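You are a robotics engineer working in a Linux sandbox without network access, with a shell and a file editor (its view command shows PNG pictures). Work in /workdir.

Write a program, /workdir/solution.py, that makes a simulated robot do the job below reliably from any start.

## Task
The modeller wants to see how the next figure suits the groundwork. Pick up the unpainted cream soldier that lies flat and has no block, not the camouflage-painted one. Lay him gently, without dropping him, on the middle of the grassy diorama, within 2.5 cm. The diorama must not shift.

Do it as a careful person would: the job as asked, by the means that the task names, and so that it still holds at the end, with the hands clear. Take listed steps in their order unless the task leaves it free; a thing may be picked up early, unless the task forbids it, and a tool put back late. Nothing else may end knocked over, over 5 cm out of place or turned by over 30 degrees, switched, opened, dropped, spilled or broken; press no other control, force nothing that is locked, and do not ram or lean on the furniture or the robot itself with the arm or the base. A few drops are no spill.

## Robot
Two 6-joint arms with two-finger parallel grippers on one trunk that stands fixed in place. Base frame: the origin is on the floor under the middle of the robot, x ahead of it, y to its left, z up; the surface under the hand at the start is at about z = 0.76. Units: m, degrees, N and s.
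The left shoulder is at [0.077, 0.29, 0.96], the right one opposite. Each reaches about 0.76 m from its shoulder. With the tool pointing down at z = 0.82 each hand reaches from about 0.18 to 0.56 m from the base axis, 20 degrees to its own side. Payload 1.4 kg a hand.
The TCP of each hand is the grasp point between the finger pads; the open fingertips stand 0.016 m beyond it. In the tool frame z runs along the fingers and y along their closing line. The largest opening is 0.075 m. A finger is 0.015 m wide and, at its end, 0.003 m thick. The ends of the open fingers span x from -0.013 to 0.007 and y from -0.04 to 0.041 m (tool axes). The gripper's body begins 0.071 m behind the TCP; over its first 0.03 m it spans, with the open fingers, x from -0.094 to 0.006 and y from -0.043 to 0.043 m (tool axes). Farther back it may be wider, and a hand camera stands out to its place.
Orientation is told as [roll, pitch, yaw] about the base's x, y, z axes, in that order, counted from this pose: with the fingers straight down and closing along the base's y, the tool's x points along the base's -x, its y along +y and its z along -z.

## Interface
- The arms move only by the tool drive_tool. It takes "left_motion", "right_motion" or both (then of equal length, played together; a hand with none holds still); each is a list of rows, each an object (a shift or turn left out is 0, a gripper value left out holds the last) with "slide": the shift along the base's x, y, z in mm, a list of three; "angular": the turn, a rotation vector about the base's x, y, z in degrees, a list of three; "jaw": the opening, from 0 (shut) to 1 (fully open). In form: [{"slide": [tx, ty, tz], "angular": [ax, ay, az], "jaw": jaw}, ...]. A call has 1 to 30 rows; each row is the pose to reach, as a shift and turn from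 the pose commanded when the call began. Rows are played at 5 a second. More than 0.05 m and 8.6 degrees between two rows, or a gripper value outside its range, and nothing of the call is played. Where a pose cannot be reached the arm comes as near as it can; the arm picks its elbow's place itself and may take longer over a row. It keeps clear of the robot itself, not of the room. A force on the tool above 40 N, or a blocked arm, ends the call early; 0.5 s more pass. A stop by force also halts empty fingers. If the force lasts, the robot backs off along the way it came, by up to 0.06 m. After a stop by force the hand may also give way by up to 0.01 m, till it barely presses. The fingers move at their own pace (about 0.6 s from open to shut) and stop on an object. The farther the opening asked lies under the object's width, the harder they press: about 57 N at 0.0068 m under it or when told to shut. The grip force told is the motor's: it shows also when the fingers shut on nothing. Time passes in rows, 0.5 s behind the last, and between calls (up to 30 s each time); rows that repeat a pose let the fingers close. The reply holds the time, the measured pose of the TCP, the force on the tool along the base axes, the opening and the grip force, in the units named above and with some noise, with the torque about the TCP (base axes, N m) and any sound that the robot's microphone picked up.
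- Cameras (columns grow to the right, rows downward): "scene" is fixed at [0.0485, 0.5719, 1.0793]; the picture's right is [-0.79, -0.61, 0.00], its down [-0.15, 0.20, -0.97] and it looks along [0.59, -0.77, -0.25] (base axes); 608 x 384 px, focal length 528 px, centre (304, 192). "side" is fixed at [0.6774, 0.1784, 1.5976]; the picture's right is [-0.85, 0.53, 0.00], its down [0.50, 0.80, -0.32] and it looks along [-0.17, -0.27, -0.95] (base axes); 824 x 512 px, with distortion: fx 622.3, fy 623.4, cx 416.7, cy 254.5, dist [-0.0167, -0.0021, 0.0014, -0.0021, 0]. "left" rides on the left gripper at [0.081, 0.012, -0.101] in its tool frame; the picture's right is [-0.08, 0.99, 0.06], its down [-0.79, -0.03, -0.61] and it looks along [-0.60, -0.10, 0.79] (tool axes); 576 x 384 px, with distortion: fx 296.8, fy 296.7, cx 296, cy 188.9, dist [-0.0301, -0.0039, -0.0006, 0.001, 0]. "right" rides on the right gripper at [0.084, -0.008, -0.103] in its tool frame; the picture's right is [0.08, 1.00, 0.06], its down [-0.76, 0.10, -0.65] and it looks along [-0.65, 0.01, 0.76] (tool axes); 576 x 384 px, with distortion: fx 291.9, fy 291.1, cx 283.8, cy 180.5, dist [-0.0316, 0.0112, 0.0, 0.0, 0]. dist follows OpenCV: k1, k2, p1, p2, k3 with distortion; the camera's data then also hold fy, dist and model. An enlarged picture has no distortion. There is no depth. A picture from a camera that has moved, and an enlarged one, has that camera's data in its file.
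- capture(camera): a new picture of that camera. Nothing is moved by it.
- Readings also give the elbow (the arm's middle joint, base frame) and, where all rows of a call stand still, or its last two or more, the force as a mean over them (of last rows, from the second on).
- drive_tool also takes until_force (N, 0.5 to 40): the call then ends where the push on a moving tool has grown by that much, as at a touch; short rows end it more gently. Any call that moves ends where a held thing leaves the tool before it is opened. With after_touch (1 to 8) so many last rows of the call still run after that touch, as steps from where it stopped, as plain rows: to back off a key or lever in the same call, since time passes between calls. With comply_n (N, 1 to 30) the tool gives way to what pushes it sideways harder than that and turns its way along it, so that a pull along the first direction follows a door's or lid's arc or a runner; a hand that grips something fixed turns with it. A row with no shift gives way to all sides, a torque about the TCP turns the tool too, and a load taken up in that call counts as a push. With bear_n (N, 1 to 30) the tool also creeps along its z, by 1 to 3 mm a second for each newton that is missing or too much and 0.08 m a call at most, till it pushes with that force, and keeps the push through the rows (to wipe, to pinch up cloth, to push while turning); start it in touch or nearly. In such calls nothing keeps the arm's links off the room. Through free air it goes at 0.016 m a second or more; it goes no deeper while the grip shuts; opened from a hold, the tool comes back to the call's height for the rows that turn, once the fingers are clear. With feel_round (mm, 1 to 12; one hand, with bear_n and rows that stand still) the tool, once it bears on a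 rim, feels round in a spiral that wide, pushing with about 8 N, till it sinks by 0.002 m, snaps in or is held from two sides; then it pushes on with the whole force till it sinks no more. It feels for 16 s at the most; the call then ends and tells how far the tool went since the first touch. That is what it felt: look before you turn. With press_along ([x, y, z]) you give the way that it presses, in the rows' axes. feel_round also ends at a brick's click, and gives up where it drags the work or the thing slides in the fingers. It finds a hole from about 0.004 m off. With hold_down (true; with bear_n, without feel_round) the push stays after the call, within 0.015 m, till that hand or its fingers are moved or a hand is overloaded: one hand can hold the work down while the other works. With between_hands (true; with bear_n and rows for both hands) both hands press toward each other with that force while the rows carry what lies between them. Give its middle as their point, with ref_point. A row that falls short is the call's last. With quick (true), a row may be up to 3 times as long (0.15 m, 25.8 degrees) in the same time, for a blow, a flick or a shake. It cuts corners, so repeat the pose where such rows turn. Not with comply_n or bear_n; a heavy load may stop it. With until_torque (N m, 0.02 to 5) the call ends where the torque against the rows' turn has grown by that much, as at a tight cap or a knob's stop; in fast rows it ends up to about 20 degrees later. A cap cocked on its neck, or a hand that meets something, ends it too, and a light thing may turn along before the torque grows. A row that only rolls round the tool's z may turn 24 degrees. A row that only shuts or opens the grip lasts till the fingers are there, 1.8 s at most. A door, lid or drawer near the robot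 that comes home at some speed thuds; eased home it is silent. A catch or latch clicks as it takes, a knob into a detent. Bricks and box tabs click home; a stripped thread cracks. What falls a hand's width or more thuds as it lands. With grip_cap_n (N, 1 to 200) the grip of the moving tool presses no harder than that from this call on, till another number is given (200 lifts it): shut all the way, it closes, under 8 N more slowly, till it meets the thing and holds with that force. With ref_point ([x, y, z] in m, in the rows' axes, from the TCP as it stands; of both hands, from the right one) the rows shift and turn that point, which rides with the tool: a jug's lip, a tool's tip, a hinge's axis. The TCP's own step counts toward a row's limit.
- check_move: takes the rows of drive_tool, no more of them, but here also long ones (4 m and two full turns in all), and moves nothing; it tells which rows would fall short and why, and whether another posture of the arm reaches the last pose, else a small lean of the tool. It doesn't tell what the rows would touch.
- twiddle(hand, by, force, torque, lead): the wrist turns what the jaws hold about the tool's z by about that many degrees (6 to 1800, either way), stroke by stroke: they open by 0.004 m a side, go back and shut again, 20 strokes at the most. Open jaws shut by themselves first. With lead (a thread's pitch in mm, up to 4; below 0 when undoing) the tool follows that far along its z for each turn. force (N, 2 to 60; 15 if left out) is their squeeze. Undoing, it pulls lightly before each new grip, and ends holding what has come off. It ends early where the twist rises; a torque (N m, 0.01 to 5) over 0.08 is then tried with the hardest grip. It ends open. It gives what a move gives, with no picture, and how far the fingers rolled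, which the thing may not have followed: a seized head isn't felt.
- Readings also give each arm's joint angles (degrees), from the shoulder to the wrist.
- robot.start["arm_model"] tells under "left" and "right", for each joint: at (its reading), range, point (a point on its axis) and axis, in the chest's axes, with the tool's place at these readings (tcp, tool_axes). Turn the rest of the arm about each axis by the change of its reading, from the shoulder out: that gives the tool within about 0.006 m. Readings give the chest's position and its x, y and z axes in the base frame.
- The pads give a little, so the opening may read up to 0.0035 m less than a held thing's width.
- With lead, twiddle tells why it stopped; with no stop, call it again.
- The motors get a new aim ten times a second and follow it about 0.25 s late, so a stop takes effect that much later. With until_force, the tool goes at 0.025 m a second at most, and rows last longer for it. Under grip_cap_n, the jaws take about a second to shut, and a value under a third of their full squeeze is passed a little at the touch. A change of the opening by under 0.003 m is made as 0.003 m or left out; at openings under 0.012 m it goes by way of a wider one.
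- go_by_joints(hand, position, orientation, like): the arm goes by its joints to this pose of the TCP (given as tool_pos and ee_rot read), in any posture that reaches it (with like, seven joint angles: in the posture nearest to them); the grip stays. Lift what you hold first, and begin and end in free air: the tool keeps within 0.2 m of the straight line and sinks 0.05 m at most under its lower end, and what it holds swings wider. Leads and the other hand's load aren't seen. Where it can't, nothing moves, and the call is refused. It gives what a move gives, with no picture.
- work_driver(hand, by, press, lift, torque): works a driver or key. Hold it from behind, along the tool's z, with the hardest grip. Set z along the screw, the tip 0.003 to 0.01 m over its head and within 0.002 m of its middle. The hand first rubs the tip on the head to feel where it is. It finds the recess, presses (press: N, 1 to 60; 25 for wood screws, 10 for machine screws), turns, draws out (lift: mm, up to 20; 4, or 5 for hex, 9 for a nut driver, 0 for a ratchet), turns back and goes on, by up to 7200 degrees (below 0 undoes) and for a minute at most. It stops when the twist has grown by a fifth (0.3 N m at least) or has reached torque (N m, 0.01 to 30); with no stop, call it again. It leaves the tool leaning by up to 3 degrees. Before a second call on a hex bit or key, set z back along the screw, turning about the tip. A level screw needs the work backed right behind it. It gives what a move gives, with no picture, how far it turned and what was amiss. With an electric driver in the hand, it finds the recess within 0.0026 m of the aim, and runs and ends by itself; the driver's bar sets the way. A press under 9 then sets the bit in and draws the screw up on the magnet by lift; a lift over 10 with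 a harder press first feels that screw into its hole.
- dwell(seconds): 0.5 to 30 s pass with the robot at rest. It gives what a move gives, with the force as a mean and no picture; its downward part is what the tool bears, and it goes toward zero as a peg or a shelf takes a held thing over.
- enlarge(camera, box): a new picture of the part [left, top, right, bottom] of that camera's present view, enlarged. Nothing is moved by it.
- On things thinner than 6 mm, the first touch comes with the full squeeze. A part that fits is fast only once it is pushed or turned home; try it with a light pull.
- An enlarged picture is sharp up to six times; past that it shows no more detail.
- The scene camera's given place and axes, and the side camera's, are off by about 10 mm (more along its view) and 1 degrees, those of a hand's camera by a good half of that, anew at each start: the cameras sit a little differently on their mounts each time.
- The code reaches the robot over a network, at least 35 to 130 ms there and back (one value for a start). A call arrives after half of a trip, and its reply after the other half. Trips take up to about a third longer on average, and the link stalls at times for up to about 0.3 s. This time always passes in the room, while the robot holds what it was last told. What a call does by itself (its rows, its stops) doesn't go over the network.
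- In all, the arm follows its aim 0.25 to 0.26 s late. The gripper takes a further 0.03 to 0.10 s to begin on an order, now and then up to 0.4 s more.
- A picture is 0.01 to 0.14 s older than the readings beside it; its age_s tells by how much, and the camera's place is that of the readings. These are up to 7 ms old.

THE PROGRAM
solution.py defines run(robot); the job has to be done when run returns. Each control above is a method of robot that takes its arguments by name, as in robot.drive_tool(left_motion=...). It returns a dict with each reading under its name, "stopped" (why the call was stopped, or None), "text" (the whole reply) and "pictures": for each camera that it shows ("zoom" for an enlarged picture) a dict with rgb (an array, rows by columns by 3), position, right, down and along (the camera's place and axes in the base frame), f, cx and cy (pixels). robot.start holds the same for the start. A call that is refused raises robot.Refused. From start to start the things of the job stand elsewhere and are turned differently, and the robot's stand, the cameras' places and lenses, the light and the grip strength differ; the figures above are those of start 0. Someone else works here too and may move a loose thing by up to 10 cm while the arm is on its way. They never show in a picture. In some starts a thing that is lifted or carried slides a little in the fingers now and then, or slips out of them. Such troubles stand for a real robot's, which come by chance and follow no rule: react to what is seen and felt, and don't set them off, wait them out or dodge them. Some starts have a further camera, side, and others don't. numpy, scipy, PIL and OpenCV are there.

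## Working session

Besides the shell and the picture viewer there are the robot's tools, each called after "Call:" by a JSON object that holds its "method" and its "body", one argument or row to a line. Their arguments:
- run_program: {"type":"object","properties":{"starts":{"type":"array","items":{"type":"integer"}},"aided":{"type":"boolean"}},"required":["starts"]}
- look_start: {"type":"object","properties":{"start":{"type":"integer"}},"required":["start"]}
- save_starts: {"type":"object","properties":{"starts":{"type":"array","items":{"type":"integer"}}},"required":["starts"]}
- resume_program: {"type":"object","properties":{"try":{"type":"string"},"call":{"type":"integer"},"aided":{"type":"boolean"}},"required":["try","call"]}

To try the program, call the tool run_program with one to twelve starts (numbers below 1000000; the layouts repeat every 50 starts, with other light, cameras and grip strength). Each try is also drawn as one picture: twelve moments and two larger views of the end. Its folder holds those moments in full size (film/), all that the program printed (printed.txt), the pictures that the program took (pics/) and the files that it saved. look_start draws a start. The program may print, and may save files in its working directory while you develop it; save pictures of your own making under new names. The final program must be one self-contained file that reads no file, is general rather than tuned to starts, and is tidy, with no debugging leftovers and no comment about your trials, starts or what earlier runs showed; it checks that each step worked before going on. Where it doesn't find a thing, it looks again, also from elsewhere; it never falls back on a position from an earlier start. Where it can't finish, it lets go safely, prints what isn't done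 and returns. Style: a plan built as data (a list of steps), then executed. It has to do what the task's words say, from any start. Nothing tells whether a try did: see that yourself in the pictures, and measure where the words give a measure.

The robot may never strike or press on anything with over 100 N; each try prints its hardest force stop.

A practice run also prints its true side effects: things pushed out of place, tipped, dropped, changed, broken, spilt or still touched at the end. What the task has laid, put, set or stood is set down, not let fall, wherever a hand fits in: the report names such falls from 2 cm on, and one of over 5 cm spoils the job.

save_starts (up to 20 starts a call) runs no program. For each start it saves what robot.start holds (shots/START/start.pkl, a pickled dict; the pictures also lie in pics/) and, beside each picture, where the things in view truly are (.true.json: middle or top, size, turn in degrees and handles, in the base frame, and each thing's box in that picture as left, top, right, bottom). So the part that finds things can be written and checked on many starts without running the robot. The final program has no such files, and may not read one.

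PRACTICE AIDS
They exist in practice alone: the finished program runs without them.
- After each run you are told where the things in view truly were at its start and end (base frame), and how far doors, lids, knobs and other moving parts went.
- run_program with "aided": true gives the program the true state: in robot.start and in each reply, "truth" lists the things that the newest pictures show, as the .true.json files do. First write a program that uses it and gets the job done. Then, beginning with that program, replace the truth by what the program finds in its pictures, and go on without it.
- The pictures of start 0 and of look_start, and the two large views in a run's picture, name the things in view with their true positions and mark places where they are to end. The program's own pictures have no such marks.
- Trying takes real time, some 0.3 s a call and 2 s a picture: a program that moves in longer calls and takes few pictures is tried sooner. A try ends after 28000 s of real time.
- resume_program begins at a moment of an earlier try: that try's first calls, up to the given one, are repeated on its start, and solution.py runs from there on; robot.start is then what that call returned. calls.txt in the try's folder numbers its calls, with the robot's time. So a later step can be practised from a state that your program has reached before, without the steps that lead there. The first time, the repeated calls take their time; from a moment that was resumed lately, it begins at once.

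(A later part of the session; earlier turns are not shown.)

Call:
{"method": "run_program", "body": {
  "starts": [16049,16125,16200,16305,16407,16509,16611,16715,16817,16919,17029,17131]
}}

```text
start 16049: the program ran to its end; ended at 130 s after 70 calls; force stops 0; side effects: none; picture: runs/031_start16049/film.png
truly, at the start (base frame, m): unpainted figurine middle [0.583, -0.072, 0.773], turned -86.0 degrees; grassy diorama middle [0.516, 0.108, 0.776], turned 82.0 degrees; red round paint brush middle [0.534, 0.32, 0.768], turned 2.0 degrees; blue mop dusting brush middle [0.534, 0.345, 0.769], turned 2.0 degrees; sand decal sheet middle [0.575, -0.166, 0.769], its own corners [[0.506, -0.114, 0.769], [0.509, -0.22, 0.769], [0.646, -0.216, 0.769], [0.644, -0.125, 0.769]], 100% lying open; black flat pigment brush middle [0.533, 0.37, 0.768], turned 1.0 degrees; blue paper towel middle [0.589, -0.029, 0.768], its own corners [[0.457, 0.243, 0.768], [0.472, -0.308, 0.768], [0.704, -0.302, 0.768], [0.717, 0.251, 0.768]], 100% lying open; green decal sheet middle [0.603, -0.177, 0.769], its own corners [[0.527, -0.116, 0.77], [0.53, -0.242, 0.77], [0.679, -0.238, 0.769], [0.676, -0.112, 0.769]], 100% lying open; yellow liner brush middle [0.529, 0.433, 0.767], turned -10.0 degrees; camouflaged figurine middle [0.669, -0.091, 0.8], turned -128.0 degrees; decal water dish middle [0.535, -0.374, 0.778], turned -119.0 degrees; green craft mat middle [0.666, 0.0, 0.766], turned -88.0 degrees; rinsing jar middle [0.688, 0.384, 0.8], turned -134.0 degrees; tank crew box lid middle [0.747, -0.128, 0.872], turned to -0.0 degrees (shut 0.0, open 170.0); dark earth jar lid middle [0.741, 0.047, 0.805], turned -81.0 degrees; rust jar lid middle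 [0.737, -0.04, 0.805], turned -86.0 degrees
truly, at the end (base frame, m): unpainted figurine middle [0.518, 0.11, 0.788], turned -50.0 degrees; grassy diorama middle [0.516, 0.108, 0.776], turned 82.0 degrees; sand decal sheet middle [0.575, -0.166, 0.769], its own corners [[0.506, -0.114, 0.769], [0.509, -0.22, 0.769], [0.646, -0.216, 0.769], [0.644, -0.125, 0.769]], 100% lying open; green decal sheet middle [0.603, -0.177, 0.769], its own corners [[0.527, -0.116, 0.77], [0.53, -0.242, 0.77], [0.679, -0.238, 0.769], [0.676, -0.112, 0.769]], 100% lying open; blue paper towel middle [0.589, -0.029, 0.768], its own corners [[0.457, 0.243, 0.768], [0.472, -0.308, 0.768], [0.704, -0.302, 0.768], [0.717, 0.251, 0.768]], 100% lying open; red round paint brush middle [0.534, 0.32, 0.768], turned 2.0 degrees; camouflaged figurine middle [0.669, -0.091, 0.8], turned -128.0 degrees; decal water dish middle [0.535, -0.374, 0.778], turned -119.0 degrees; blue mop dusting brush middle [0.534, 0.345, 0.769], turned 2.0 degrees; black flat pigment brush middle [0.533, 0.37, 0.768], turned 1.0 degrees; tank crew box lid middle [0.747, -0.128, 0.872], turned to -0.0 degrees (shut 0.0, open 170.0); green craft mat middle [0.666, 0.0, 0.766], turned -88.0 degrees; yellow liner brush middle [0.529, 0.433, 0.767], turned -10.0 degrees
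truly, parts that move: tank crew box lid turns from 0 (shut) to 170 (open) degrees: -0 at the start, -0 to -0 on the way, -0 at the end; water warmer switch turns from -7 (shut) to 7 (open) degrees: -7 at the start, -7 to -7 on the way, -7 at the end
The soldier lies 0.4 cm from the middle of the diorama.

start 16125: the program ran to its end; ended at 137 s after 70 calls; force stops 0; side effects: none; picture: runs/031_start16125/film.png
truly, at the start (base frame, m): unpainted figurine middle [0.574, -0.04, 0.766], turned -84.0 degrees; grassy diorama middle [0.537, 0.21, 0.769], turned 94.0 degrees; sand decal sheet middle [0.569, -0.134, 0.762], its own corners [[0.499, -0.083, 0.762], [0.505, -0.19, 0.762], [0.642, -0.182, 0.762], [0.637, -0.091, 0.762]], 100% lying open; green decal sheet middle [0.597, -0.144, 0.762], its own corners [[0.519, -0.085, 0.763], [0.527, -0.211, 0.763], [0.676, -0.202, 0.763], [0.668, -0.076, 0.763]], 100% lying open; blue paper towel middle [0.579, 0.004, 0.761], its own corners [[0.439, 0.272, 0.761], [0.471, -0.279, 0.761], [0.702, -0.266, 0.761], [0.699, 0.287, 0.761]], 100% lying open; camouflaged figurine middle [0.661, -0.056, 0.793], turned -126.0 degrees; decal water dish middle [0.541, -0.359, 0.772], turned -44.0 degrees; red round paint brush middle [0.514, 0.35, 0.761], turned 4.0 degrees; blue mop dusting brush middle [0.512, 0.375, 0.763], turned 3.0 degrees; black flat pigment brush middle [0.511, 0.4, 0.761], turned 2.0 degrees; green craft mat middle [0.655, 0.035, 0.76], turned -87.0 degrees; yellow liner brush middle [0.509, 0.425, 0.76], turned 3.0 degrees; mixing cup middle [0.635, -0.324, 0.776], turned -82.0 degrees; tank crew box lid middle [0.74, -0.09, 0.874], turned to -0.0 degrees (shut 0.0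, open 170.0); tank crew box middle [0.741, -0.09, 0.818], turned -101.0 degrees; rust jar lid middle [0.727, -0.002, 0.798], turned -85.0 degrees
truly, at the end (base frame, m): unpainted figurine middle [0.539, 0.209, 0.781], turned -101.0 degrees; grassy diorama middle [0.537, 0.21, 0.769], turned 94.0 degrees; sand decal sheet middle [0.569, -0.134, 0.762], its own corners [[0.499, -0.083, 0.762], [0.505, -0.19, 0.762], [0.642, -0.182, 0.762], [0.637, -0.091, 0.762]], 100% lying open; green decal sheet middle [0.597, -0.144, 0.762], its own corners [[0.519, -0.085, 0.763], [0.527, -0.211, 0.763], [0.676, -0.202, 0.763], [0.668, -0.076, 0.763]], 100% lying open; blue paper towel middle [0.579, 0.004, 0.761], its own corners [[0.439, 0.272, 0.761], [0.471, -0.279, 0.761], [0.702, -0.266, 0.761], [0.699, 0.287, 0.761]], 100% lying open; decal water dish middle [0.541, -0.359, 0.772], turned -44.0 degrees; camouflaged figurine middle [0.661, -0.056, 0.793], turned -126.0 degrees; red round paint brush middle [0.514, 0.35, 0.761], turned 4.0 degrees; tank crew box lid middle [0.74, -0.09, 0.874], turned to -0.0 degrees (shut 0.0, open 170.0); blue mop dusting brush middle [0.512, 0.375, 0.763], turned 3.0 degrees; black flat pigment brush middle [0.511, 0.4, 0.761], turned 2.0 degrees; mixing cup middle [0.635, -0.324, 0.776], turned -82.0 degrees; yellow liner brush middle [0.509, 0.425, 0.76], turned 3.0 degrees; water warmer switch middle [0.492, -0.457, 0.78], turned to -7.0 degrees (shut -7.0, open 7.0); green craft mat middle [0.655, 0.035, 0.76], turned -87.0 degrees
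truly, parts that move: tank crew box lid turns from 0 (shut) to 170 (open) degrees: -0 at the start, -0 to -0 on the way, -0 at the end; water warmer switch turns from -7 (shut) to 7 (open) degrees: -7 at the start, -7 to -7 on the way, -7 at the end
The soldier lies 0.3 cm from the middle of the diorama.

start 16200: the program ran to its end; ended at 135 s after 69 calls; force stops 0; side effects: none; picture: runs/031_start16200/film.png
truly, at the start (base frame, m): unpainted figurine middle [0.657, -0.081, 0.768], turned -93.0 degrees; grassy diorama middle [0.616, 0.11, 0.771], turned 86.0 degrees; water warmer switch middle [0.511, -0.48, 0.782], turned to -7.0 degrees (shut -7.0, open 7.0); decal water dish middle [0.497, -0.368, 0.773], turned -75.0 degrees; water warmer middle [0.557, -0.51, 0.769], turned -96.0 degrees; square beech plinth middle [0.508, -0.643, 0.771], turned -146.0 degrees; mixing cup middle [0.63, -0.419, 0.778], turned -67.0 degrees; sanding block middle [0.502, -0.761, 0.775], turned -6.0 degrees
truly, at the end (base frame, m): unpainted figurine middle [0.603, 0.095, 0.781], turned -58.0 degrees; grassy diorama middle [0.616, 0.11, 0.771], turned 86.0 degrees; decal water dish middle [0.497, -0.368, 0.773], turned -75.0 degrees; sand decal sheet middle [0.638, -0.173, 0.763], its own corners [[0.576, -0.112, 0.763], [0.566, -0.219, 0.763], [0.702, -0.232, 0.763], [0.711, -0.141, 0.763]], 100% lying open; green decal sheet middle [0.664, -0.188, 0.764], its own corners [[0.596, -0.117, 0.765], [0.584, -0.242, 0.765], [0.732, -0.257, 0.764], [0.745, -0.132, 0.764]], 100% lying open; blue paper towel middle [0.669, -0.039, 0.763], its own corners [[0.572, 0.248, 0.763], [0.518, -0.301, 0.763], [0.748, -0.324, 0.763], [0.831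, 0.222, 0.763]], 100% lying open
truly, parts that move: water warmer switch turns from -7 (shut) to 7 (open) degrees: -7 at the start, -7 to -7 on the way, -7 at the end; tank crew box lid turns from 0 (shut) to 170 (open) degrees: -0 at the start, -0 to -0 on the way, -0 at the end
The soldier lies 1.7 cm from the middle of the diorama.

start 16305: the program ran to its end; ended at 135 s after 74 calls; force stops 0; side effects: none; picture: runs/031_start16305/film.png
truly, at the start (base frame, m): unpainted figurine middle [0.602, -0.095, 0.777], turned -88.0 degrees; grassy diorama middle [0.577, 0.077, 0.78], turned -86.0 degrees; sand decal sheet middle [0.59, -0.189, 0.772], its own corners [[0.524, -0.133, 0.772], [0.522, -0.24, 0.772], [0.659, -0.242, 0.772], [0.661, -0.15, 0.772]], 100% lying open; green decal sheet middle [0.617, -0.201, 0.773], its own corners [[0.544, -0.136, 0.774], [0.542, -0.262, 0.774], [0.691, -0.264, 0.773], [0.693, -0.139, 0.773]], 100% lying open; decal water dish middle [0.514, -0.414, 0.782], turned -78.0 degrees; blue paper towel middle [0.61, -0.052, 0.772], its own corners [[0.49, 0.226, 0.772], [0.481, -0.326, 0.772], [0.712, -0.33, 0.772], [0.751, 0.222, 0.772]], 100% lying open; camouflaged figurine middle [0.687, -0.118, 0.803], turned -130.0 degrees; water warmer switch middle [0.488, -0.505, 0.791], turned to -7.0 degrees (shut -7.0, open 7.0); mixing cup middle [0.651, -0.393, 0.787], turned -63.0 degrees; tank crew box lid middle [0.763, -0.158, 0.876], turned to -0.0 degrees (shut 0.0, open 170.0); red round paint brush middle [0.571, 0.299, 0.771], turned 0.0 degrees; green craft mat middle [0.689, -0.027, 0.77], turned -91.0 degrees; water warmer middle [0.537, -0.531, 0.778], turned -91.0 degrees;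 tank crew box middle [0.765, -0.158, 0.824], turned -106.0 degrees; blue mop dusting brush middle [0.572, 0.324, 0.773], turned -1.0 degrees; black flat pigment brush middle [0.546, 0.365, 0.772], turned -1.0 degrees
truly, at the end (base frame, m): unpainted figurine middle [0.573, 0.072, 0.791], turned -52.0 degrees; grassy diorama middle [0.577, 0.077, 0.78], turned -86.0 degrees; sand decal sheet middle [0.59, -0.189, 0.772], its own corners [[0.524, -0.133, 0.772], [0.522, -0.24, 0.772], [0.659, -0.242, 0.772], [0.661, -0.15, 0.772]], 100% lying open; blue paper towel middle [0.61, -0.052, 0.772], its own corners [[0.49, 0.226, 0.772], [0.481, -0.326, 0.772], [0.712, -0.33, 0.772], [0.751, 0.222, 0.772]], 100% lying open; green decal sheet middle [0.617, -0.201, 0.773], its own corners [[0.544, -0.136, 0.774], [0.542, -0.262, 0.774], [0.691, -0.264, 0.773], [0.693, -0.139, 0.773]], 100% lying open; red round paint brush middle [0.571, 0.299, 0.771], turned 0.0 degrees; black flat pigment brush middle [0.546, 0.365, 0.772], turned -1.0 degrees; camouflaged figurine middle [0.687, -0.118, 0.803], turned -130.0 degrees; blue mop dusting brush middle [0.572, 0.324, 0.773], turned -1.0 degrees; decal water dish middle [0.514, -0.414, 0.782], turned -78.0 degrees; yellow liner brush middle [0.528, 0.425, 0.771], turned -14.0 degrees
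truly, parts that move: water warmer switch turns from -7 (shut) to 7 (open) degrees: -7 at the start, -7 to -7 on the way, -7 at the end; tank crew box lid turns from 0 (shut) to 170 (open) degrees: -0 at the start, -0 to -0 on the way, -0 at the end; right turret hatch turns from 0 (shut) to 110 (open) degrees: -0 at the start, -0 to -0 on the way, -0 at the end
The soldier lies 0.4 cm from the middle of the diorama.

start 16407: the program ran to its end; ended at 135 s after 75 calls; force stops 0; side effects: none; picture: runs/031_start16407/film.png
truly, at the start (base frame, m): unpainted figurine middle [0.546, -0.133, 0.773], turned -91.0 degrees; grassy diorama middle [0.539, 0.099, 0.776], turned -174.0 degrees; red round paint brush middle [0.538, 0.262, 0.767], turned -4.0 degrees; blue mop dusting brush middle [0.54, 0.287, 0.769], turned -4.0 degrees; sand decal sheet middle [0.529, -0.226, 0.768], its own corners [[0.466, -0.166, 0.768], [0.458, -0.273, 0.768], [0.595, -0.283, 0.768], [0.602, -0.192, 0.768]], 100% lying open; black flat pigment brush middle [0.542, 0.312, 0.768], turned -5.0 degrees; yellow liner brush middle [0.507, 0.355, 0.767], turned -2.0 degrees; green decal sheet middle [0.555, -0.24, 0.769], its own corners [[0.486, -0.171, 0.77], [0.477, -0.296, 0.77], [0.625, -0.307, 0.769], [0.635, -0.182, 0.769]], 100% lying open; blue paper towel middle [0.557, -0.09, 0.768], its own corners [[0.453, 0.194, 0.768], [0.412, -0.356, 0.768], [0.643, -0.374, 0.768], [0.713, 0.175, 0.768]], 100% lying open; decal water dish middle [0.418, -0.443, 0.778], turned -94.0 degrees; camouflaged figurine middle [0.63, -0.16, 0.799], turned -134.0 degrees; green craft mat middle [0.637, -0.07, 0.766], turned -94.0 degrees; tank crew box lid middle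 [0.704, -0.205, 0.869], turned to -0.0 degrees (shut 0.0, open 170.0)
truly, at the end (base frame, m): unpainted figurine middle [0.54, 0.098, 0.785], turned -63.0 degrees; grassy diorama middle [0.539, 0.099, 0.776], turned -174.0 degrees; sand decal sheet middle [0.529, -0.226, 0.768], its own corners [[0.466, -0.166, 0.768], [0.458, -0.273, 0.768], [0.595, -0.283, 0.768], [0.602, -0.192, 0.768]], 100% lying open; blue paper towel middle [0.557, -0.09, 0.768], its own corners [[0.453, 0.194, 0.768], [0.412, -0.356, 0.768], [0.643, -0.374, 0.768], [0.713, 0.175, 0.768]], 100% lying open; green decal sheet middle [0.555, -0.24, 0.769], its own corners [[0.486, -0.171, 0.77], [0.477, -0.296, 0.77], [0.625, -0.307, 0.769], [0.635, -0.182, 0.769]], 100% lying open; camouflaged figurine middle [0.63, -0.16, 0.799], turned -134.0 degrees; red round paint brush middle [0.538, 0.262, 0.767], turned -4.0 degrees; tank crew box lid middle [0.704, -0.205, 0.869], turned to -0.0 degrees (shut 0.0, open 170.0); yellow liner brush middle [0.507, 0.355, 0.767], turned -2.0 degrees; green craft mat middle [0.637, -0.07, 0.766], turned -94.0 degrees; black flat pigment brush middle [0.542, 0.312, 0.768], turned -5.0 degrees; blue mop dusting brush middle [0.54, 0.287, 0.769], turned -4.0 degrees; decal water dish middle [0.418, -0.443, 0.778], turned -94.0 degrees; rust jar lid middle [0.703, -0.116, 0.804], turned -92.0 degrees; tank crew box middle [0.705, -0.205, 0.819], turned -109.0 degrees; dry mud jar lid middle [0.71, -0.077, 0.804], turned -97.0 degrees
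truly, parts that move: tank crew box lid turns from 0 (shut) to 170 (open) degrees: -0 at the start, -0 to -0 on the way, -0 at the end; water warmer switch turns from -7 (shut) to 7 (open) degrees: -7 at the start, -7 to -7 on the way, -7 at the end; right turret hatch turns from 0 (shut) to 110 (open) degrees: -0 at the start, -0 to -0 on the way, -0 at the end
The soldier lies 0.1 cm from the middle of the diorama.

start 16509: the program ran to its end; ended at 139 s after 77 calls; force stops 0; side effects: none; picture: runs/031_start16509/film.png
truly, at the start (base frame, m): unpainted figurine middle [0.565, -0.093, 0.764], turned -87.0 degrees; grassy diorama middle [0.552, 0.099, 0.767], turned 94.0 degrees; sand decal sheet middle [0.555, -0.187, 0.76], its own corners [[0.488, -0.133, 0.76], [0.489, -0.24, 0.76], [0.626, -0.239, 0.76], [0.625, -0.147, 0.76]], 100% lying open; green decal sheet middle [0.583, -0.199, 0.76], its own corners [[0.508, -0.136, 0.761], [0.509, -0.262, 0.761], [0.658, -0.261, 0.761], [0.658, -0.135, 0.761]], 100% lying open; red round paint brush middle [0.525, 0.3, 0.759], turned 1.0 degrees; decal water dish middle [0.507, -0.403, 0.77], turned -74.0 degrees; blue paper towel middle [0.573, -0.05, 0.76], its own corners [[0.446, 0.225, 0.76], [0.45, -0.327, 0.76], [0.681, -0.325, 0.76], [0.707, 0.227, 0.76]], 100% lying open; blue mop dusting brush middle [0.525, 0.325, 0.761], turned 0.0 degrees; black flat pigment brush middle [0.525, 0.35, 0.76], turned -1.0 degrees; camouflaged figurine middle [0.651, -0.114, 0.791], turned -129.0 degrees; yellow liner brush middle [0.525, 0.375, 0.758], turned 0.0 degrees; mixing cup middle [0.62, -0.386, 0.774], turned -74.0 degrees; tank crew box lid middle [0.728, -0.152, 0.869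], turned to -0.0 degrees (shut 0.0, open 170.0); green craft mat middle [0.65, -0.023, 0.758], turned -90.0 degrees; right turret hatch middle [0.522, 0.48, 0.825], turned to -0.0 degrees (shut 0.0, open 110.0); tank crew box middle [0.73, -0.153, 0.814], turned -104.0 degrees
truly, at the end (base frame, m): unpainted figurine middle [0.549, 0.096, 0.779], turned -51.0 degrees; grassy diorama middle [0.552, 0.099, 0.767], turned 94.0 degrees; sand decal sheet middle [0.555, -0.187, 0.76], its own corners [[0.488, -0.133, 0.76], [0.489, -0.24, 0.76], [0.626, -0.239, 0.76], [0.625, -0.147, 0.76]], 100% lying open; blue paper towel middle [0.573, -0.05, 0.76], its own corners [[0.446, 0.225, 0.76], [0.45, -0.327, 0.76], [0.681, -0.325, 0.76], [0.707, 0.227, 0.76]], 100% lying open; green decal sheet middle [0.583, -0.199, 0.76], its own corners [[0.508, -0.136, 0.761], [0.509, -0.262, 0.761], [0.658, -0.261, 0.761], [0.658, -0.135, 0.761]], 100% lying open; red round paint brush middle [0.525, 0.3, 0.759], turned 1.0 degrees; camouflaged figurine middle [0.651, -0.114, 0.791], turned -129.0 degrees; blue mop dusting brush middle [0.525, 0.325, 0.761], turned 0.0 degrees; black flat pigment brush middle [0.525, 0.35, 0.76], turned -1.0 degrees; tank crew box lid middle [0.728, -0.152, 0.869], turned to -0.0 degrees (shut 0.0, open 170.0); decal water dish middle [0.507, -0.403, 0.77], turned -74.0 degrees; yellow liner brush middle [0.525, 0.375, 0.758], turned 0.0 degrees; right turret hatch middle [0.522, 0.48, 0.825], turned to -0.0 degrees (shut 0.0, open 110.0); green craft mat middle [0.65, -0.023, 0.758], turned -90.0 degrees
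truly, parts that move: tank crew box lid turns from 0 (shut) to 170 (open) degrees: -0 at the start, -0 to -0 on the way, -0 at the end; right turret hatch turns from 0 (shut) to 110 (open) degrees: -0 at the start, -0 to -0 on the way, -0 at the end; tank turret turns from 0 (shut) to 90 (open) degrees: -0 at the start, -0 to -0 on the way, -0 at the end; left turret hatch turns from 0 (shut) to 110 (open) degrees: -0 at the start, -0 to -0 on the way, -0 at the end
The soldier lies 0.3 cm from the middle of the diorama.

start 16611: the program ran to its end; ended at 141 s after 78 calls; force stops 0; side effects: none; picture: runs/031_start16611/film.png
truly, at the start (base frame, m): unpainted figurine middle [0.576, -0.162, 0.773], turned -88.0 degrees; grassy diorama middle [0.559, 0.056, 0.776], turned 18.0 degrees; sand decal sheet middle [0.564, -0.256, 0.769], its own corners [[0.498, -0.201, 0.769], [0.497, -0.307, 0.769], [0.634, -0.309, 0.769], [0.635, -0.217, 0.769]], 100% lying open; red round paint brush middle [0.543, 0.231, 0.768], turned 0.0 degrees; green decal sheet middle [0.592, -0.268, 0.769], its own corners [[0.518, -0.204, 0.77], [0.517, -0.33, 0.77], [0.666, -0.331, 0.77], [0.667, -0.205, 0.77]], 100% lying open; blue mop dusting brush middle [0.543, 0.256, 0.769], turned -1.0 degrees; black flat pigment brush middle [0.543, 0.281, 0.768], turned -2.0 degrees; blue paper towel middle [0.584, -0.119, 0.768], its own corners [[0.462, 0.158, 0.768], [0.456, -0.394, 0.768], [0.688, -0.396, 0.768], [0.723, 0.155, 0.768]], 100% lying open; decal water dish middle [0.455, -0.478, 0.778], turned -42.0 degrees; camouflaged figurine middle [0.661, -0.184, 0.8], turned -130.0 degrees; yellow liner brush middle [0.573, 0.318, 0.767], turned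 8.0 degrees; green craft mat middle [0.662, -0.093, 0.766], turned -91.0 degrees; mixing cup middle [0.613, -0.455, 0.783], turned -124.0 degrees; tank crew box lid middle [0.738, -0.224, 0.872], turned to -0.0 degrees (shut 0.0, open 170.0); tank crew box middle [0.739, -0.224, 0.82], turned -105.0 degrees; rust jar lid middle [0.731, -0.136, 0.805], turned -89.0 degrees
truly, at the end (base frame, m): unpainted figurine middle [0.56, 0.051, 0.786], turned -55.0 degrees; grassy diorama middle [0.559, 0.056, 0.776], turned 18.0 degrees; blue paper towel middle [0.584, -0.119, 0.768], its own corners [[0.462, 0.158, 0.768], [0.456, -0.394, 0.768], [0.688, -0.396, 0.768], [0.723, 0.155, 0.768]], 100% lying open; sand decal sheet middle [0.564, -0.256, 0.769], its own corners [[0.498, -0.201, 0.769], [0.497, -0.307, 0.769], [0.634, -0.309, 0.769], [0.635, -0.217, 0.769]], 100% lying open; green decal sheet middle [0.592, -0.268, 0.769], its own corners [[0.518, -0.204, 0.77], [0.517, -0.33, 0.77], [0.666, -0.331, 0.77], [0.667, -0.205, 0.77]], 100% lying open; red round paint brush middle [0.543, 0.231, 0.768], turned 0.0 degrees; black flat pigment brush middle [0.543, 0.281, 0.768], turned -2.0 degrees; camouflaged figurine middle [0.661, -0.184, 0.8], turned -130.0 degrees; blue mop dusting brush middle [0.543, 0.256, 0.769], turned -1.0 degrees; green craft mat middle [0.662, -0.093, 0.766], turned -91.0 degrees; yellow liner brush middle [0.573, 0.318, 0.767], turned 8.0 degrees; tank crew box lid middle [0.738, -0.224, 0.872], turned to -0.0 degrees (shut 0.0, open 170.0)
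truly, parts that move: tank crew box lid turns from 0 (shut) to 170 (open) degrees: -0 at the start, -0 to -0 on the way, -0 at the end; right turret hatch turns from 0 (shut) to 110 (open) degrees: -0 at the start, -0 to -0 on the way, -0 at the end; left turret hatch turns from 0 (shut) to 110 (open) degrees: -0 at the start, -0 to -0 on the way, -0 at the end; tank turret turns from 0 (shut) to 90 (open) degrees: -0 at the start, -0 to -0 on the way, -0 at the end
The soldier lies 0.4 cm from the middle of the diorama.

start 16715: the program ran to its end; ended at 129 s after 66 calls; force stops 0; side effects: none; picture: runs/031_start16715/film.png
truly, at the start (base frame, m): unpainted figurine middle [0.606, -0.119, 0.769], turned -85.0 degrees; grassy diorama middle [0.591, 0.067, 0.772], turned -108.0 degrees; red round paint brush middle [0.555, 0.273, 0.764], turned 3.0 degrees; blue mop dusting brush middle [0.561, 0.298, 0.766], turned 3.0 degrees; black flat pigment brush middle [0.549, 0.336, 0.765], turned -8.0 degrees; yellow liner brush middle [0.554, 0.372, 0.764], turned -16.0 degrees; blue paper towel middle [0.612, -0.076, 0.765], its own corners [[0.478, 0.196, 0.765], [0.497, -0.355, 0.765], [0.728, -0.348, 0.765], [0.738, 0.205, 0.765]], 100% lying open; sand decal sheet middle [0.598, -0.213, 0.765], its own corners [[0.53, -0.161, 0.765], [0.533, -0.267, 0.765], [0.67, -0.263, 0.765], [0.667, -0.171, 0.765]], 100% lying open; decal water dish middle [0.486, -0.436, 0.775], turned -127.0 degrees; green decal sheet middle [0.626, -0.224, 0.765], its own corners [[0.55, -0.163, 0.766], [0.554, -0.289, 0.766], [0.703, -0.284, 0.766], [0.699, -0.158, 0.766]], 100% lying open; green craft mat middle [0.689, -0.046, 0.763], turned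 -88.0 degrees; tank turret middle [0.573, 0.506, 0.819], turned to -0.0 degrees (shut 0.0, open 90.0); model tank middle [0.573, 0.506, 0.783], turned -18.0 degrees; camouflaged figurine middle [0.692, -0.137, 0.796], turned -127.0 degrees; dark earth jar lid middle [0.764, 0.001, 0.801], turned -81.0 degrees; tank barrel middle [0.646, 0.482, 0.818], turned to -0.0 degrees (shut 0.0, open 20.0)
truly, at the end (base frame, m): unpainted figurine middle [0.589, 0.065, 0.785], turned -56.0 degrees; grassy diorama middle [0.591, 0.067, 0.773], turned -108.0 degrees; sand decal sheet middle [0.598, -0.213, 0.765], its own corners [[0.53, -0.161, 0.765], [0.533, -0.267, 0.765], [0.67, -0.263, 0.765], [0.667, -0.171, 0.765]], 100% lying open; blue paper towel middle [0.612, -0.076, 0.765], its own corners [[0.478, 0.196, 0.765], [0.497, -0.355, 0.765], [0.728, -0.348, 0.765], [0.738, 0.205, 0.765]], 100% lying open; green decal sheet middle [0.626, -0.224, 0.765], its own corners [[0.55, -0.163, 0.766], [0.554, -0.289, 0.766], [0.703, -0.284, 0.766], [0.699, -0.158, 0.766]], 100% lying open; red round paint brush middle [0.555, 0.273, 0.764], turned 3.0 degrees; black flat pigment brush middle [0.549, 0.336, 0.765], turned -8.0 degrees; camouflaged figurine middle [0.692, -0.137, 0.796], turned -127.0 degrees; blue mop dusting brush middle [0.561, 0.298, 0.766], turned 3.0 degrees; decal water dish middle [0.486, -0.436, 0.775], turned -127.0 degrees; yellow liner brush middle [0.554, 0.372, 0.764], turned -16.0 degrees
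truly, parts that move: tank turret turns from 0 (shut) to 90 (open) degrees: -0 at the start, -0 to -0 on the way, -0 at the end; tank barrel turns from 0 (shut) to 20 (open) degrees: -0 at the start, -0 to -0 on the way, -0 at the end; water warmer switch turns from -7 (shut) to 7 (open) degrees: -7 at the start, -7 to -7 on the way, -7 at the end; tank crew box lid turns from 0 (shut) to 170 (open) degrees: -0 at the start, -0 to -0 on the way, -0 at the end
The soldier lies 0.2 cm from the middle of the diorama.

start 16817: the program ran to its end; ended at 142 s after 79 calls; force stops 0; side effects: none; picture: runs/031_start16817/film.png
truly, at the start (base frame, m): unpainted figurine middle [0.568, -0.102, 0.772], turned -88.0 degrees; grassy diorama middle [0.565, 0.096, 0.775], turned 110.0 degrees; red round paint brush middle [0.537, 0.292, 0.767], turned 0.0 degrees; blue mop dusting brush middle [0.537, 0.317, 0.768], turned -1.0 degrees; black flat pigment brush middle [0.538, 0.342, 0.767], turned -2.0 degrees; sand decal sheet middle [0.556, -0.196, 0.768], its own corners [[0.49, -0.14, 0.768], [0.489, -0.247, 0.768], [0.626, -0.249, 0.768], [0.627, -0.157, 0.768]], 100% lying open; blue paper towel middle [0.577, -0.059, 0.767], its own corners [[0.456, 0.219, 0.767], [0.448, -0.333, 0.767], [0.679, -0.337, 0.767], [0.717, 0.215, 0.767]], 100% lying open; green decal sheet middle [0.584, -0.208, 0.768], its own corners [[0.51, -0.143, 0.769], [0.508, -0.269, 0.769], [0.658, -0.271, 0.769], [0.66, -0.146, 0.769]], 100% lying open; yellow liner brush middle [0.583, 0.377, 0.766], turned -18.0 degrees; decal water dish middle [0.456, -0.417, 0.777], turned -84.0 degrees; green craft mat middle [0.655, -0.034, 0.765], turned -91.0 degrees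; camouflaged figurine middle [0.653, -0.124, 0.799], turned -130.0 degrees; dark earth jar lid middle [0.732, 0.01, 0.804], turned -84.0 degrees; tank turret middle [0.554, 0.496, 0.821], turned to -0.0 degrees (shut 0.0, open 90.0); dark earth pigment jar middle [0.733, 0.011, 0.783], turned -84.0 degrees; softener cap middle [0.765, 0.079, 0.815], turned -88.0 degrees
truly, at the end (base frame, m): unpainted figurine middle [0.563, 0.092, 0.786], turned -52.0 degrees; grassy diorama middle [0.565, 0.096, 0.775], turned 110.0 degrees; sand decal sheet middle [0.556, -0.196, 0.768], its own corners [[0.49, -0.14, 0.768], [0.489, -0.247, 0.768], [0.626, -0.249, 0.768], [0.627, -0.157, 0.768]], 100% lying open; blue paper towel middle [0.577, -0.059, 0.767], its own corners [[0.456, 0.219, 0.767], [0.448, -0.333, 0.767], [0.679, -0.337, 0.767], [0.717, 0.215, 0.767]], 100% lying open; green decal sheet middle [0.584, -0.208, 0.768], its own corners [[0.51, -0.143, 0.769], [0.508, -0.269, 0.769], [0.658, -0.271, 0.769], [0.66, -0.146, 0.769]], 100% lying open; camouflaged figurine middle [0.653, -0.125, 0.799], turned -130.0 degrees; red round paint brush middle [0.537, 0.292, 0.767], turned 0.0 degrees; blue mop dusting brush middle [0.537, 0.317, 0.768], turned -1.0 degrees; black flat pigment brush middle [0.538, 0.342, 0.767], turned -2.0 degrees; decal water dish middle [0.456, -0.417, 0.777], turned -84.0 degrees; tank crew box lid middle [0.73, -0.164, 0.869], turned to -0.0 degrees (shut 0.0, open 170.0); green craft mat middle [0.655, -0.034, 0.765], turned -91.0 degrees
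truly, parts that move: tank turret turns from 0 (shut) to 90 (open) degrees: -0 at the start, -0 to -0 on the way, -0 at the end; water warmer switch turns from -7 (shut) to 7 (open) degrees: -7 at the start, -7 to -7 on the way, -7 at the end; tank crew box lid turns from 0 (shut) to 170 (open) degrees: -0 at the start, -0 to -0 on the way, -0 at the end; right turret hatch turns from 0 (shut) to 110 (open) degrees: -0 at the start, -0 to -0 on the way, -0 at the end
The soldier lies 0.3 cm from the middle of the diorama.

start 16919: the program ran to its end; ended at 134 s after 70 calls; force stops 0; side effects: none; picture: runs/031_start16919/film.png
truly, at the start (base frame, m): unpainted figurine middle [0.587, -0.08, 0.771], turned -83.0 degrees; grassy diorama middle [0.561, 0.107, 0.775], turned -103.0 degrees; sand decal sheet middle [0.583, -0.175, 0.767], its own corners [[0.513, -0.124, 0.767], [0.52, -0.231, 0.767], [0.657, -0.222, 0.767], [0.651, -0.13, 0.767]], 100% lying open; blue paper towel middle [0.592, -0.037, 0.767], its own corners [[0.449, 0.23, 0.767], [0.487, -0.32, 0.767], [0.718, -0.305, 0.767], [0.709, 0.248, 0.767]], 100% lying open; green decal sheet middle [0.612, -0.184, 0.768], its own corners [[0.533, -0.126, 0.769], [0.542, -0.252, 0.768], [0.691, -0.241, 0.768], [0.682, -0.116, 0.768]], 100% lying open; blue mop dusting brush middle [0.498, 0.329, 0.768], turned 7.0 degrees; red round paint brush middle [0.524, 0.309, 0.766], turned 4.0 degrees; decal water dish middle [0.5, -0.397, 0.777], turned -72.0 degrees; black flat pigment brush middle [0.52, 0.359, 0.767], turned 3.0 degrees; yellow liner brush middle [0.494, 0.404, 0.766], turned -5.0 degrees; camouflaged figurine middle [0.674, -0.095, 0.798], turned -125.0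 degrees; green craft mat middle [0.668, -0.005, 0.765], turned -86.0 degrees; mixing cup middle [0.611, -0.389, 0.782], turned -70.0 degrees; tank crew box lid middle [0.753, -0.129, 0.885], turned to -0.0 degrees (shut 0.0, open 170.0)
truly, at the end (base frame, m): unpainted figurine middle [0.563, 0.106, 0.786], turned -44.0 degrees; grassy diorama middle [0.562, 0.106, 0.775], turned -103.0 degrees; sand decal sheet middle [0.583, -0.175, 0.767], its own corners [[0.513, -0.124, 0.767], [0.52, -0.231, 0.767], [0.657, -0.222, 0.767], [0.651, -0.13, 0.767]], 100% lying open; blue paper towel middle [0.592, -0.037, 0.767], its own corners [[0.449, 0.23, 0.767], [0.487, -0.32, 0.767], [0.718, -0.305, 0.767], [0.709, 0.248, 0.767]], 100% lying open; green decal sheet middle [0.612, -0.184, 0.768], its own corners [[0.533, -0.126, 0.769], [0.542, -0.252, 0.768], [0.691, -0.241, 0.768], [0.682, -0.116, 0.768]], 100% lying open; blue mop dusting brush middle [0.498, 0.329, 0.768], turned 7.0 degrees; red round paint brush middle [0.524, 0.309, 0.766], turned 4.0 degrees; camouflaged figurine middle [0.674, -0.095, 0.798], turned -125.0 degrees; black flat pigment brush middle [0.52, 0.359, 0.767], turned 3.0 degrees; decal water dish middle [0.5, -0.397, 0.777], turned -72.0 degrees; yellow liner brush middle [0.494, 0.404, 0.766], turned -5.0 degrees; tank crew box lid middle [0.753, -0.129, 0.885], turned to -0.0 degrees (shut 0.0, open 170.0); green craft mat middle [0.668, -0.005, 0.765], turned -86.0 degrees
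truly, parts that move: tank crew box lid turns from 0 (shut) to 170 (open) degrees: -0 at the start, -0 to -0 on the way, -0 at the end; water warmer switch turns from -7 (shut) to 7 (open) degrees: -7 at the start, -7 to -7 on the way, -7 at the end; right turret hatch turns from 0 (shut) to 110 (open) degrees: -0 at the start, -0 to -0 on the way, -0 at the end
The soldier lies 0.1 cm from the middle of the diorama.

start 17029: the program ran to its end; ended at 139 s after 79 calls; force stops 0; side effects: none; picture: runs/031_start17029/film.png
truly, at the start (base frame, m): unpainted figurine middle [0.535, -0.14, 0.771], turned -87.0 degrees; grassy diorama middle [0.518, 0.099, 0.773], turned -1.0 degrees; red round paint brush middle [0.499, 0.253, 0.765], turned 0.0 degrees; decal water dish middle [0.399, -0.444, 0.776], turned -130.0 degrees; blue mop dusting brush middle [0.5, 0.278, 0.767], turned 0.0 degrees; water warmer switch middle [0.427, -0.552, 0.784], turned to -7.0 degrees (shut -7.0, open 7.0); black flat pigment brush middle [0.55, 0.301, 0.766], turned 2.0 degrees; yellow liner brush middle [0.527, 0.334, 0.765], turned -2.0 degrees; water warmer middle [0.476, -0.577, 0.772], turned -90.0 degrees; mixing cup middle [0.537, -0.479, 0.781], turned -33.0 degrees; blue paper towel middle [0.543, -0.097, 0.766], its own corners [[0.419, 0.179, 0.766], [0.417, -0.373, 0.766], [0.649, -0.374, 0.766], [0.68, 0.178, 0.766]], 100% lying open; right turret hatch middle [0.563, 0.45, 0.831], turned to -0.0 degrees (shut 0.0, open 110.0); tank turret middle [0.575, 0.461, 0.82], turned to -0.0 degrees (shut 0.0, open 90.0); green craft mat middle [0.621, -0.071, 0.764], turned -90.0 degrees; tank barrel middle [0.639, 0.417, 0.819], turned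 to -0.0 degrees (shut 0.0, open 20.0); model tank middle [0.575, 0.461, 0.784], turned -34.0 degrees
truly, at the end (base frame, m): unpainted figurine middle [0.525, 0.097, 0.784], turned -49.0 degrees; grassy diorama middle [0.518, 0.099, 0.773], turned -1.0 degrees; blue paper towel middle [0.543, -0.097, 0.766], its own corners [[0.419, 0.179, 0.766], [0.417, -0.373, 0.766], [0.649, -0.374, 0.766], [0.68, 0.178, 0.766]], 100% lying open; sand decal sheet middle [0.524, -0.234, 0.766], its own corners [[0.458, -0.179, 0.766], [0.457, -0.286, 0.766], [0.594, -0.287, 0.766], [0.595, -0.195, 0.766]], 100% lying open; red round paint brush middle [0.499, 0.253, 0.765], turned 0.0 degrees; green decal sheet middle [0.552, -0.246, 0.766], its own corners [[0.478, -0.182, 0.767], [0.477, -0.308, 0.767], [0.626, -0.309, 0.767], [0.627, -0.183, 0.767]], 100% lying open; camouflaged figurine middle [0.62, -0.162, 0.797], turned -130.0 degrees; blue mop dusting brush middle [0.5, 0.278, 0.767], turned 0.0 degrees; tank crew box lid middle [0.697, -0.201, 0.879], turned to -0.0 degrees (shut 0.0, open 170.0); green craft mat middle [0.621, -0.071, 0.764], turned -90.0 degrees; yellow liner brush middle [0.527, 0.334, 0.765], turned -2.0 degrees; black flat pigment brush middle [0.55, 0.301, 0.766], turned 2.0 degrees; rust jar lid middle [0.69, -0.113, 0.802], turned -88.0 degrees; tank crew box middle [0.699, -0.202, 0.822], turned -105.0 degrees; dry mud jar lid middle [0.695, -0.073, 0.802], turned -93.0 degrees; decal water dish middle [0.399, -0.444, 0.776], turned -130.0 degrees
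truly, parts that move: water warmer switch turns from -7 (shut) to 7 (open) degrees: -7 at the start, -7 to -7 on the way, -7 at the end; right turret hatch turns from 0 (shut) to 110 (open) degrees: -0 at the start, -0 to -0 on the way, -0 at the end; tank turret turns from 0 (shut) to 90 (open) degrees: -0 at the start, -0 to -0 on the way, -0 at the end; tank barrel turns from 0 (shut) to 20 (open) degrees: -0 at the start, -0 to -0 on the way, -0 at the end; tank crew box lid turns from 0 (shut) to 170 (open) degrees: -0 at the start, -0 to -0 on the way, -0 at the end; left turret hatch turns from 0 (shut) to 110 (open) degrees: -0 at the start, -0 to -0 on the way, -0 at the end
The soldier lies 0.5 cm from the middle of the diorama.

start 17131: the program ran to its end; ended at 129 s after 71 calls; force stops 0; side effects: none; picture: runs/031_start17131/film.png
truly, at the start (base frame, m): unpainted figurine middle [0.557, -0.097, 0.759], turned -88.0 degrees; grassy diorama middle [0.483, 0.115, 0.761], turned -93.0 degrees; decal water dish middle [0.415, -0.402, 0.764], turned -109.0 degrees; water warmer switch middle [0.445, -0.508, 0.772], turned to -7.0 degrees (shut -7.0, open 7.0); water warmer middle [0.494, -0.534, 0.76], turned -91.0 degrees; red round paint brush middle [0.525, 0.296, 0.753], turned 0.0 degrees; mixing cup middle [0.557, -0.412, 0.769], turned -124.0 degrees; blue mop dusting brush middle [0.525, 0.321, 0.755], turned -1.0 degrees; black flat pigment brush middle [0.525, 0.346, 0.754], turned -2.0 degrees; blue paper towel middle [0.565, -0.054, 0.754], its own corners [[0.444, 0.223, 0.754], [0.437, -0.329, 0.754], [0.668, -0.332, 0.754], [0.704, 0.22, 0.754]], 100% lying open; yellow liner brush middle [0.526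, 0.371, 0.753], turned -1.0 degrees; square beech plinth middle [0.554, -0.667, 0.761], turned -51.0 degrees; green craft mat middle [0.643, -0.029, 0.752], turned -91.0 degrees; sanding block middle [0.46, -0.788, 0.765], turned -1.0 degrees; wooden stirrer middle [0.64, -0.41, 0.751], turned -79.0 degrees; sand decal sheet middle [0.545, -0.191, 0.754], its own corners [[0.479, -0.135, 0.754], [0.478, -0.242, 0.754], [0.614, -0.244, 0.754], [0.616, -0.153, 0.754]], 100% lying open
truly, at the end (base frame, m): unpainted figurine middle [0.483, 0.115, 0.774], turned -46.0 degrees; grassy diorama middle [0.483, 0.115, 0.761], turned -93.0 degrees; sand decal sheet middle [0.545, -0.191, 0.754], its own corners [[0.479, -0.135, 0.754], [0.478, -0.242, 0.754], [0.614, -0.244, 0.754], [0.616, -0.153, 0.754]], 100% lying open; blue paper towel middle [0.565, -0.054, 0.754], its own corners [[0.444, 0.223, 0.754], [0.437, -0.329, 0.754], [0.668, -0.332, 0.754], [0.704, 0.22, 0.754]], 100% lying open; green decal sheet middle [0.572, -0.203, 0.754], its own corners [[0.499, -0.139, 0.756], [0.497, -0.265, 0.755], [0.647, -0.266, 0.755], [0.648, -0.141, 0.755]], 100% lying open; camouflaged figurine middle [0.642, -0.12, 0.785], turned -130.0 degrees; red round paint brush middle [0.525, 0.296, 0.753], turned 0.0 degrees; decal water dish middle [0.415, -0.402, 0.764], turned -109.0 degrees; blue mop dusting brush middle [0.525, 0.321, 0.755], turned -1.0 degrees; black flat pigment brush middle [0.525, 0.346, 0.754], turned -2.0 degrees; tank crew box lid middle [0.718, -0.159, 0.855], turned to -0.0 degrees (shut 0.0, open 170.0); yellow liner brush middle [0.526, 0.371, 0.753], turned -1.0 degrees; green craft mat middle [0.643, -0.029, 0.752], turned -91.0 degrees
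truly, parts that move: water warmer switch turns from -7 (shut) to 7 (open) degrees: -7 at the start, -7 to -7 on the way, -7 at the end; right turret hatch turns from 0 (shut) to 110 (open) degrees: -0 at the start, -0 to -0 on the way, -0 at the end; tank turret turns from 0 (shut) to 90 (open) degrees: -0 at the start, -0 to -0 on the way, -0 at the end; left turret hatch turns from 0 (shut) to 110 (open) degrees: -0 at the start, -0 to -0 on the way, -0 at the end; tank crew box lid turns from 0 (shut) to 170 (open) degrees: -0 at the start, -0 to -0 on the way, -0 at the end
The soldier lies 0.1 cm from the middle of the diorama.
```

```bash
cd /workdir && cmp solution.py /tmp/final_031.py && echo same && python3 -m py_compile solution.py && echo compiles && wc -l solution.py && grep -nE "open\(|truth|pickle|imwrite|imread" solution.py | head
```

```text
same
compiles
1025 solution.py
```

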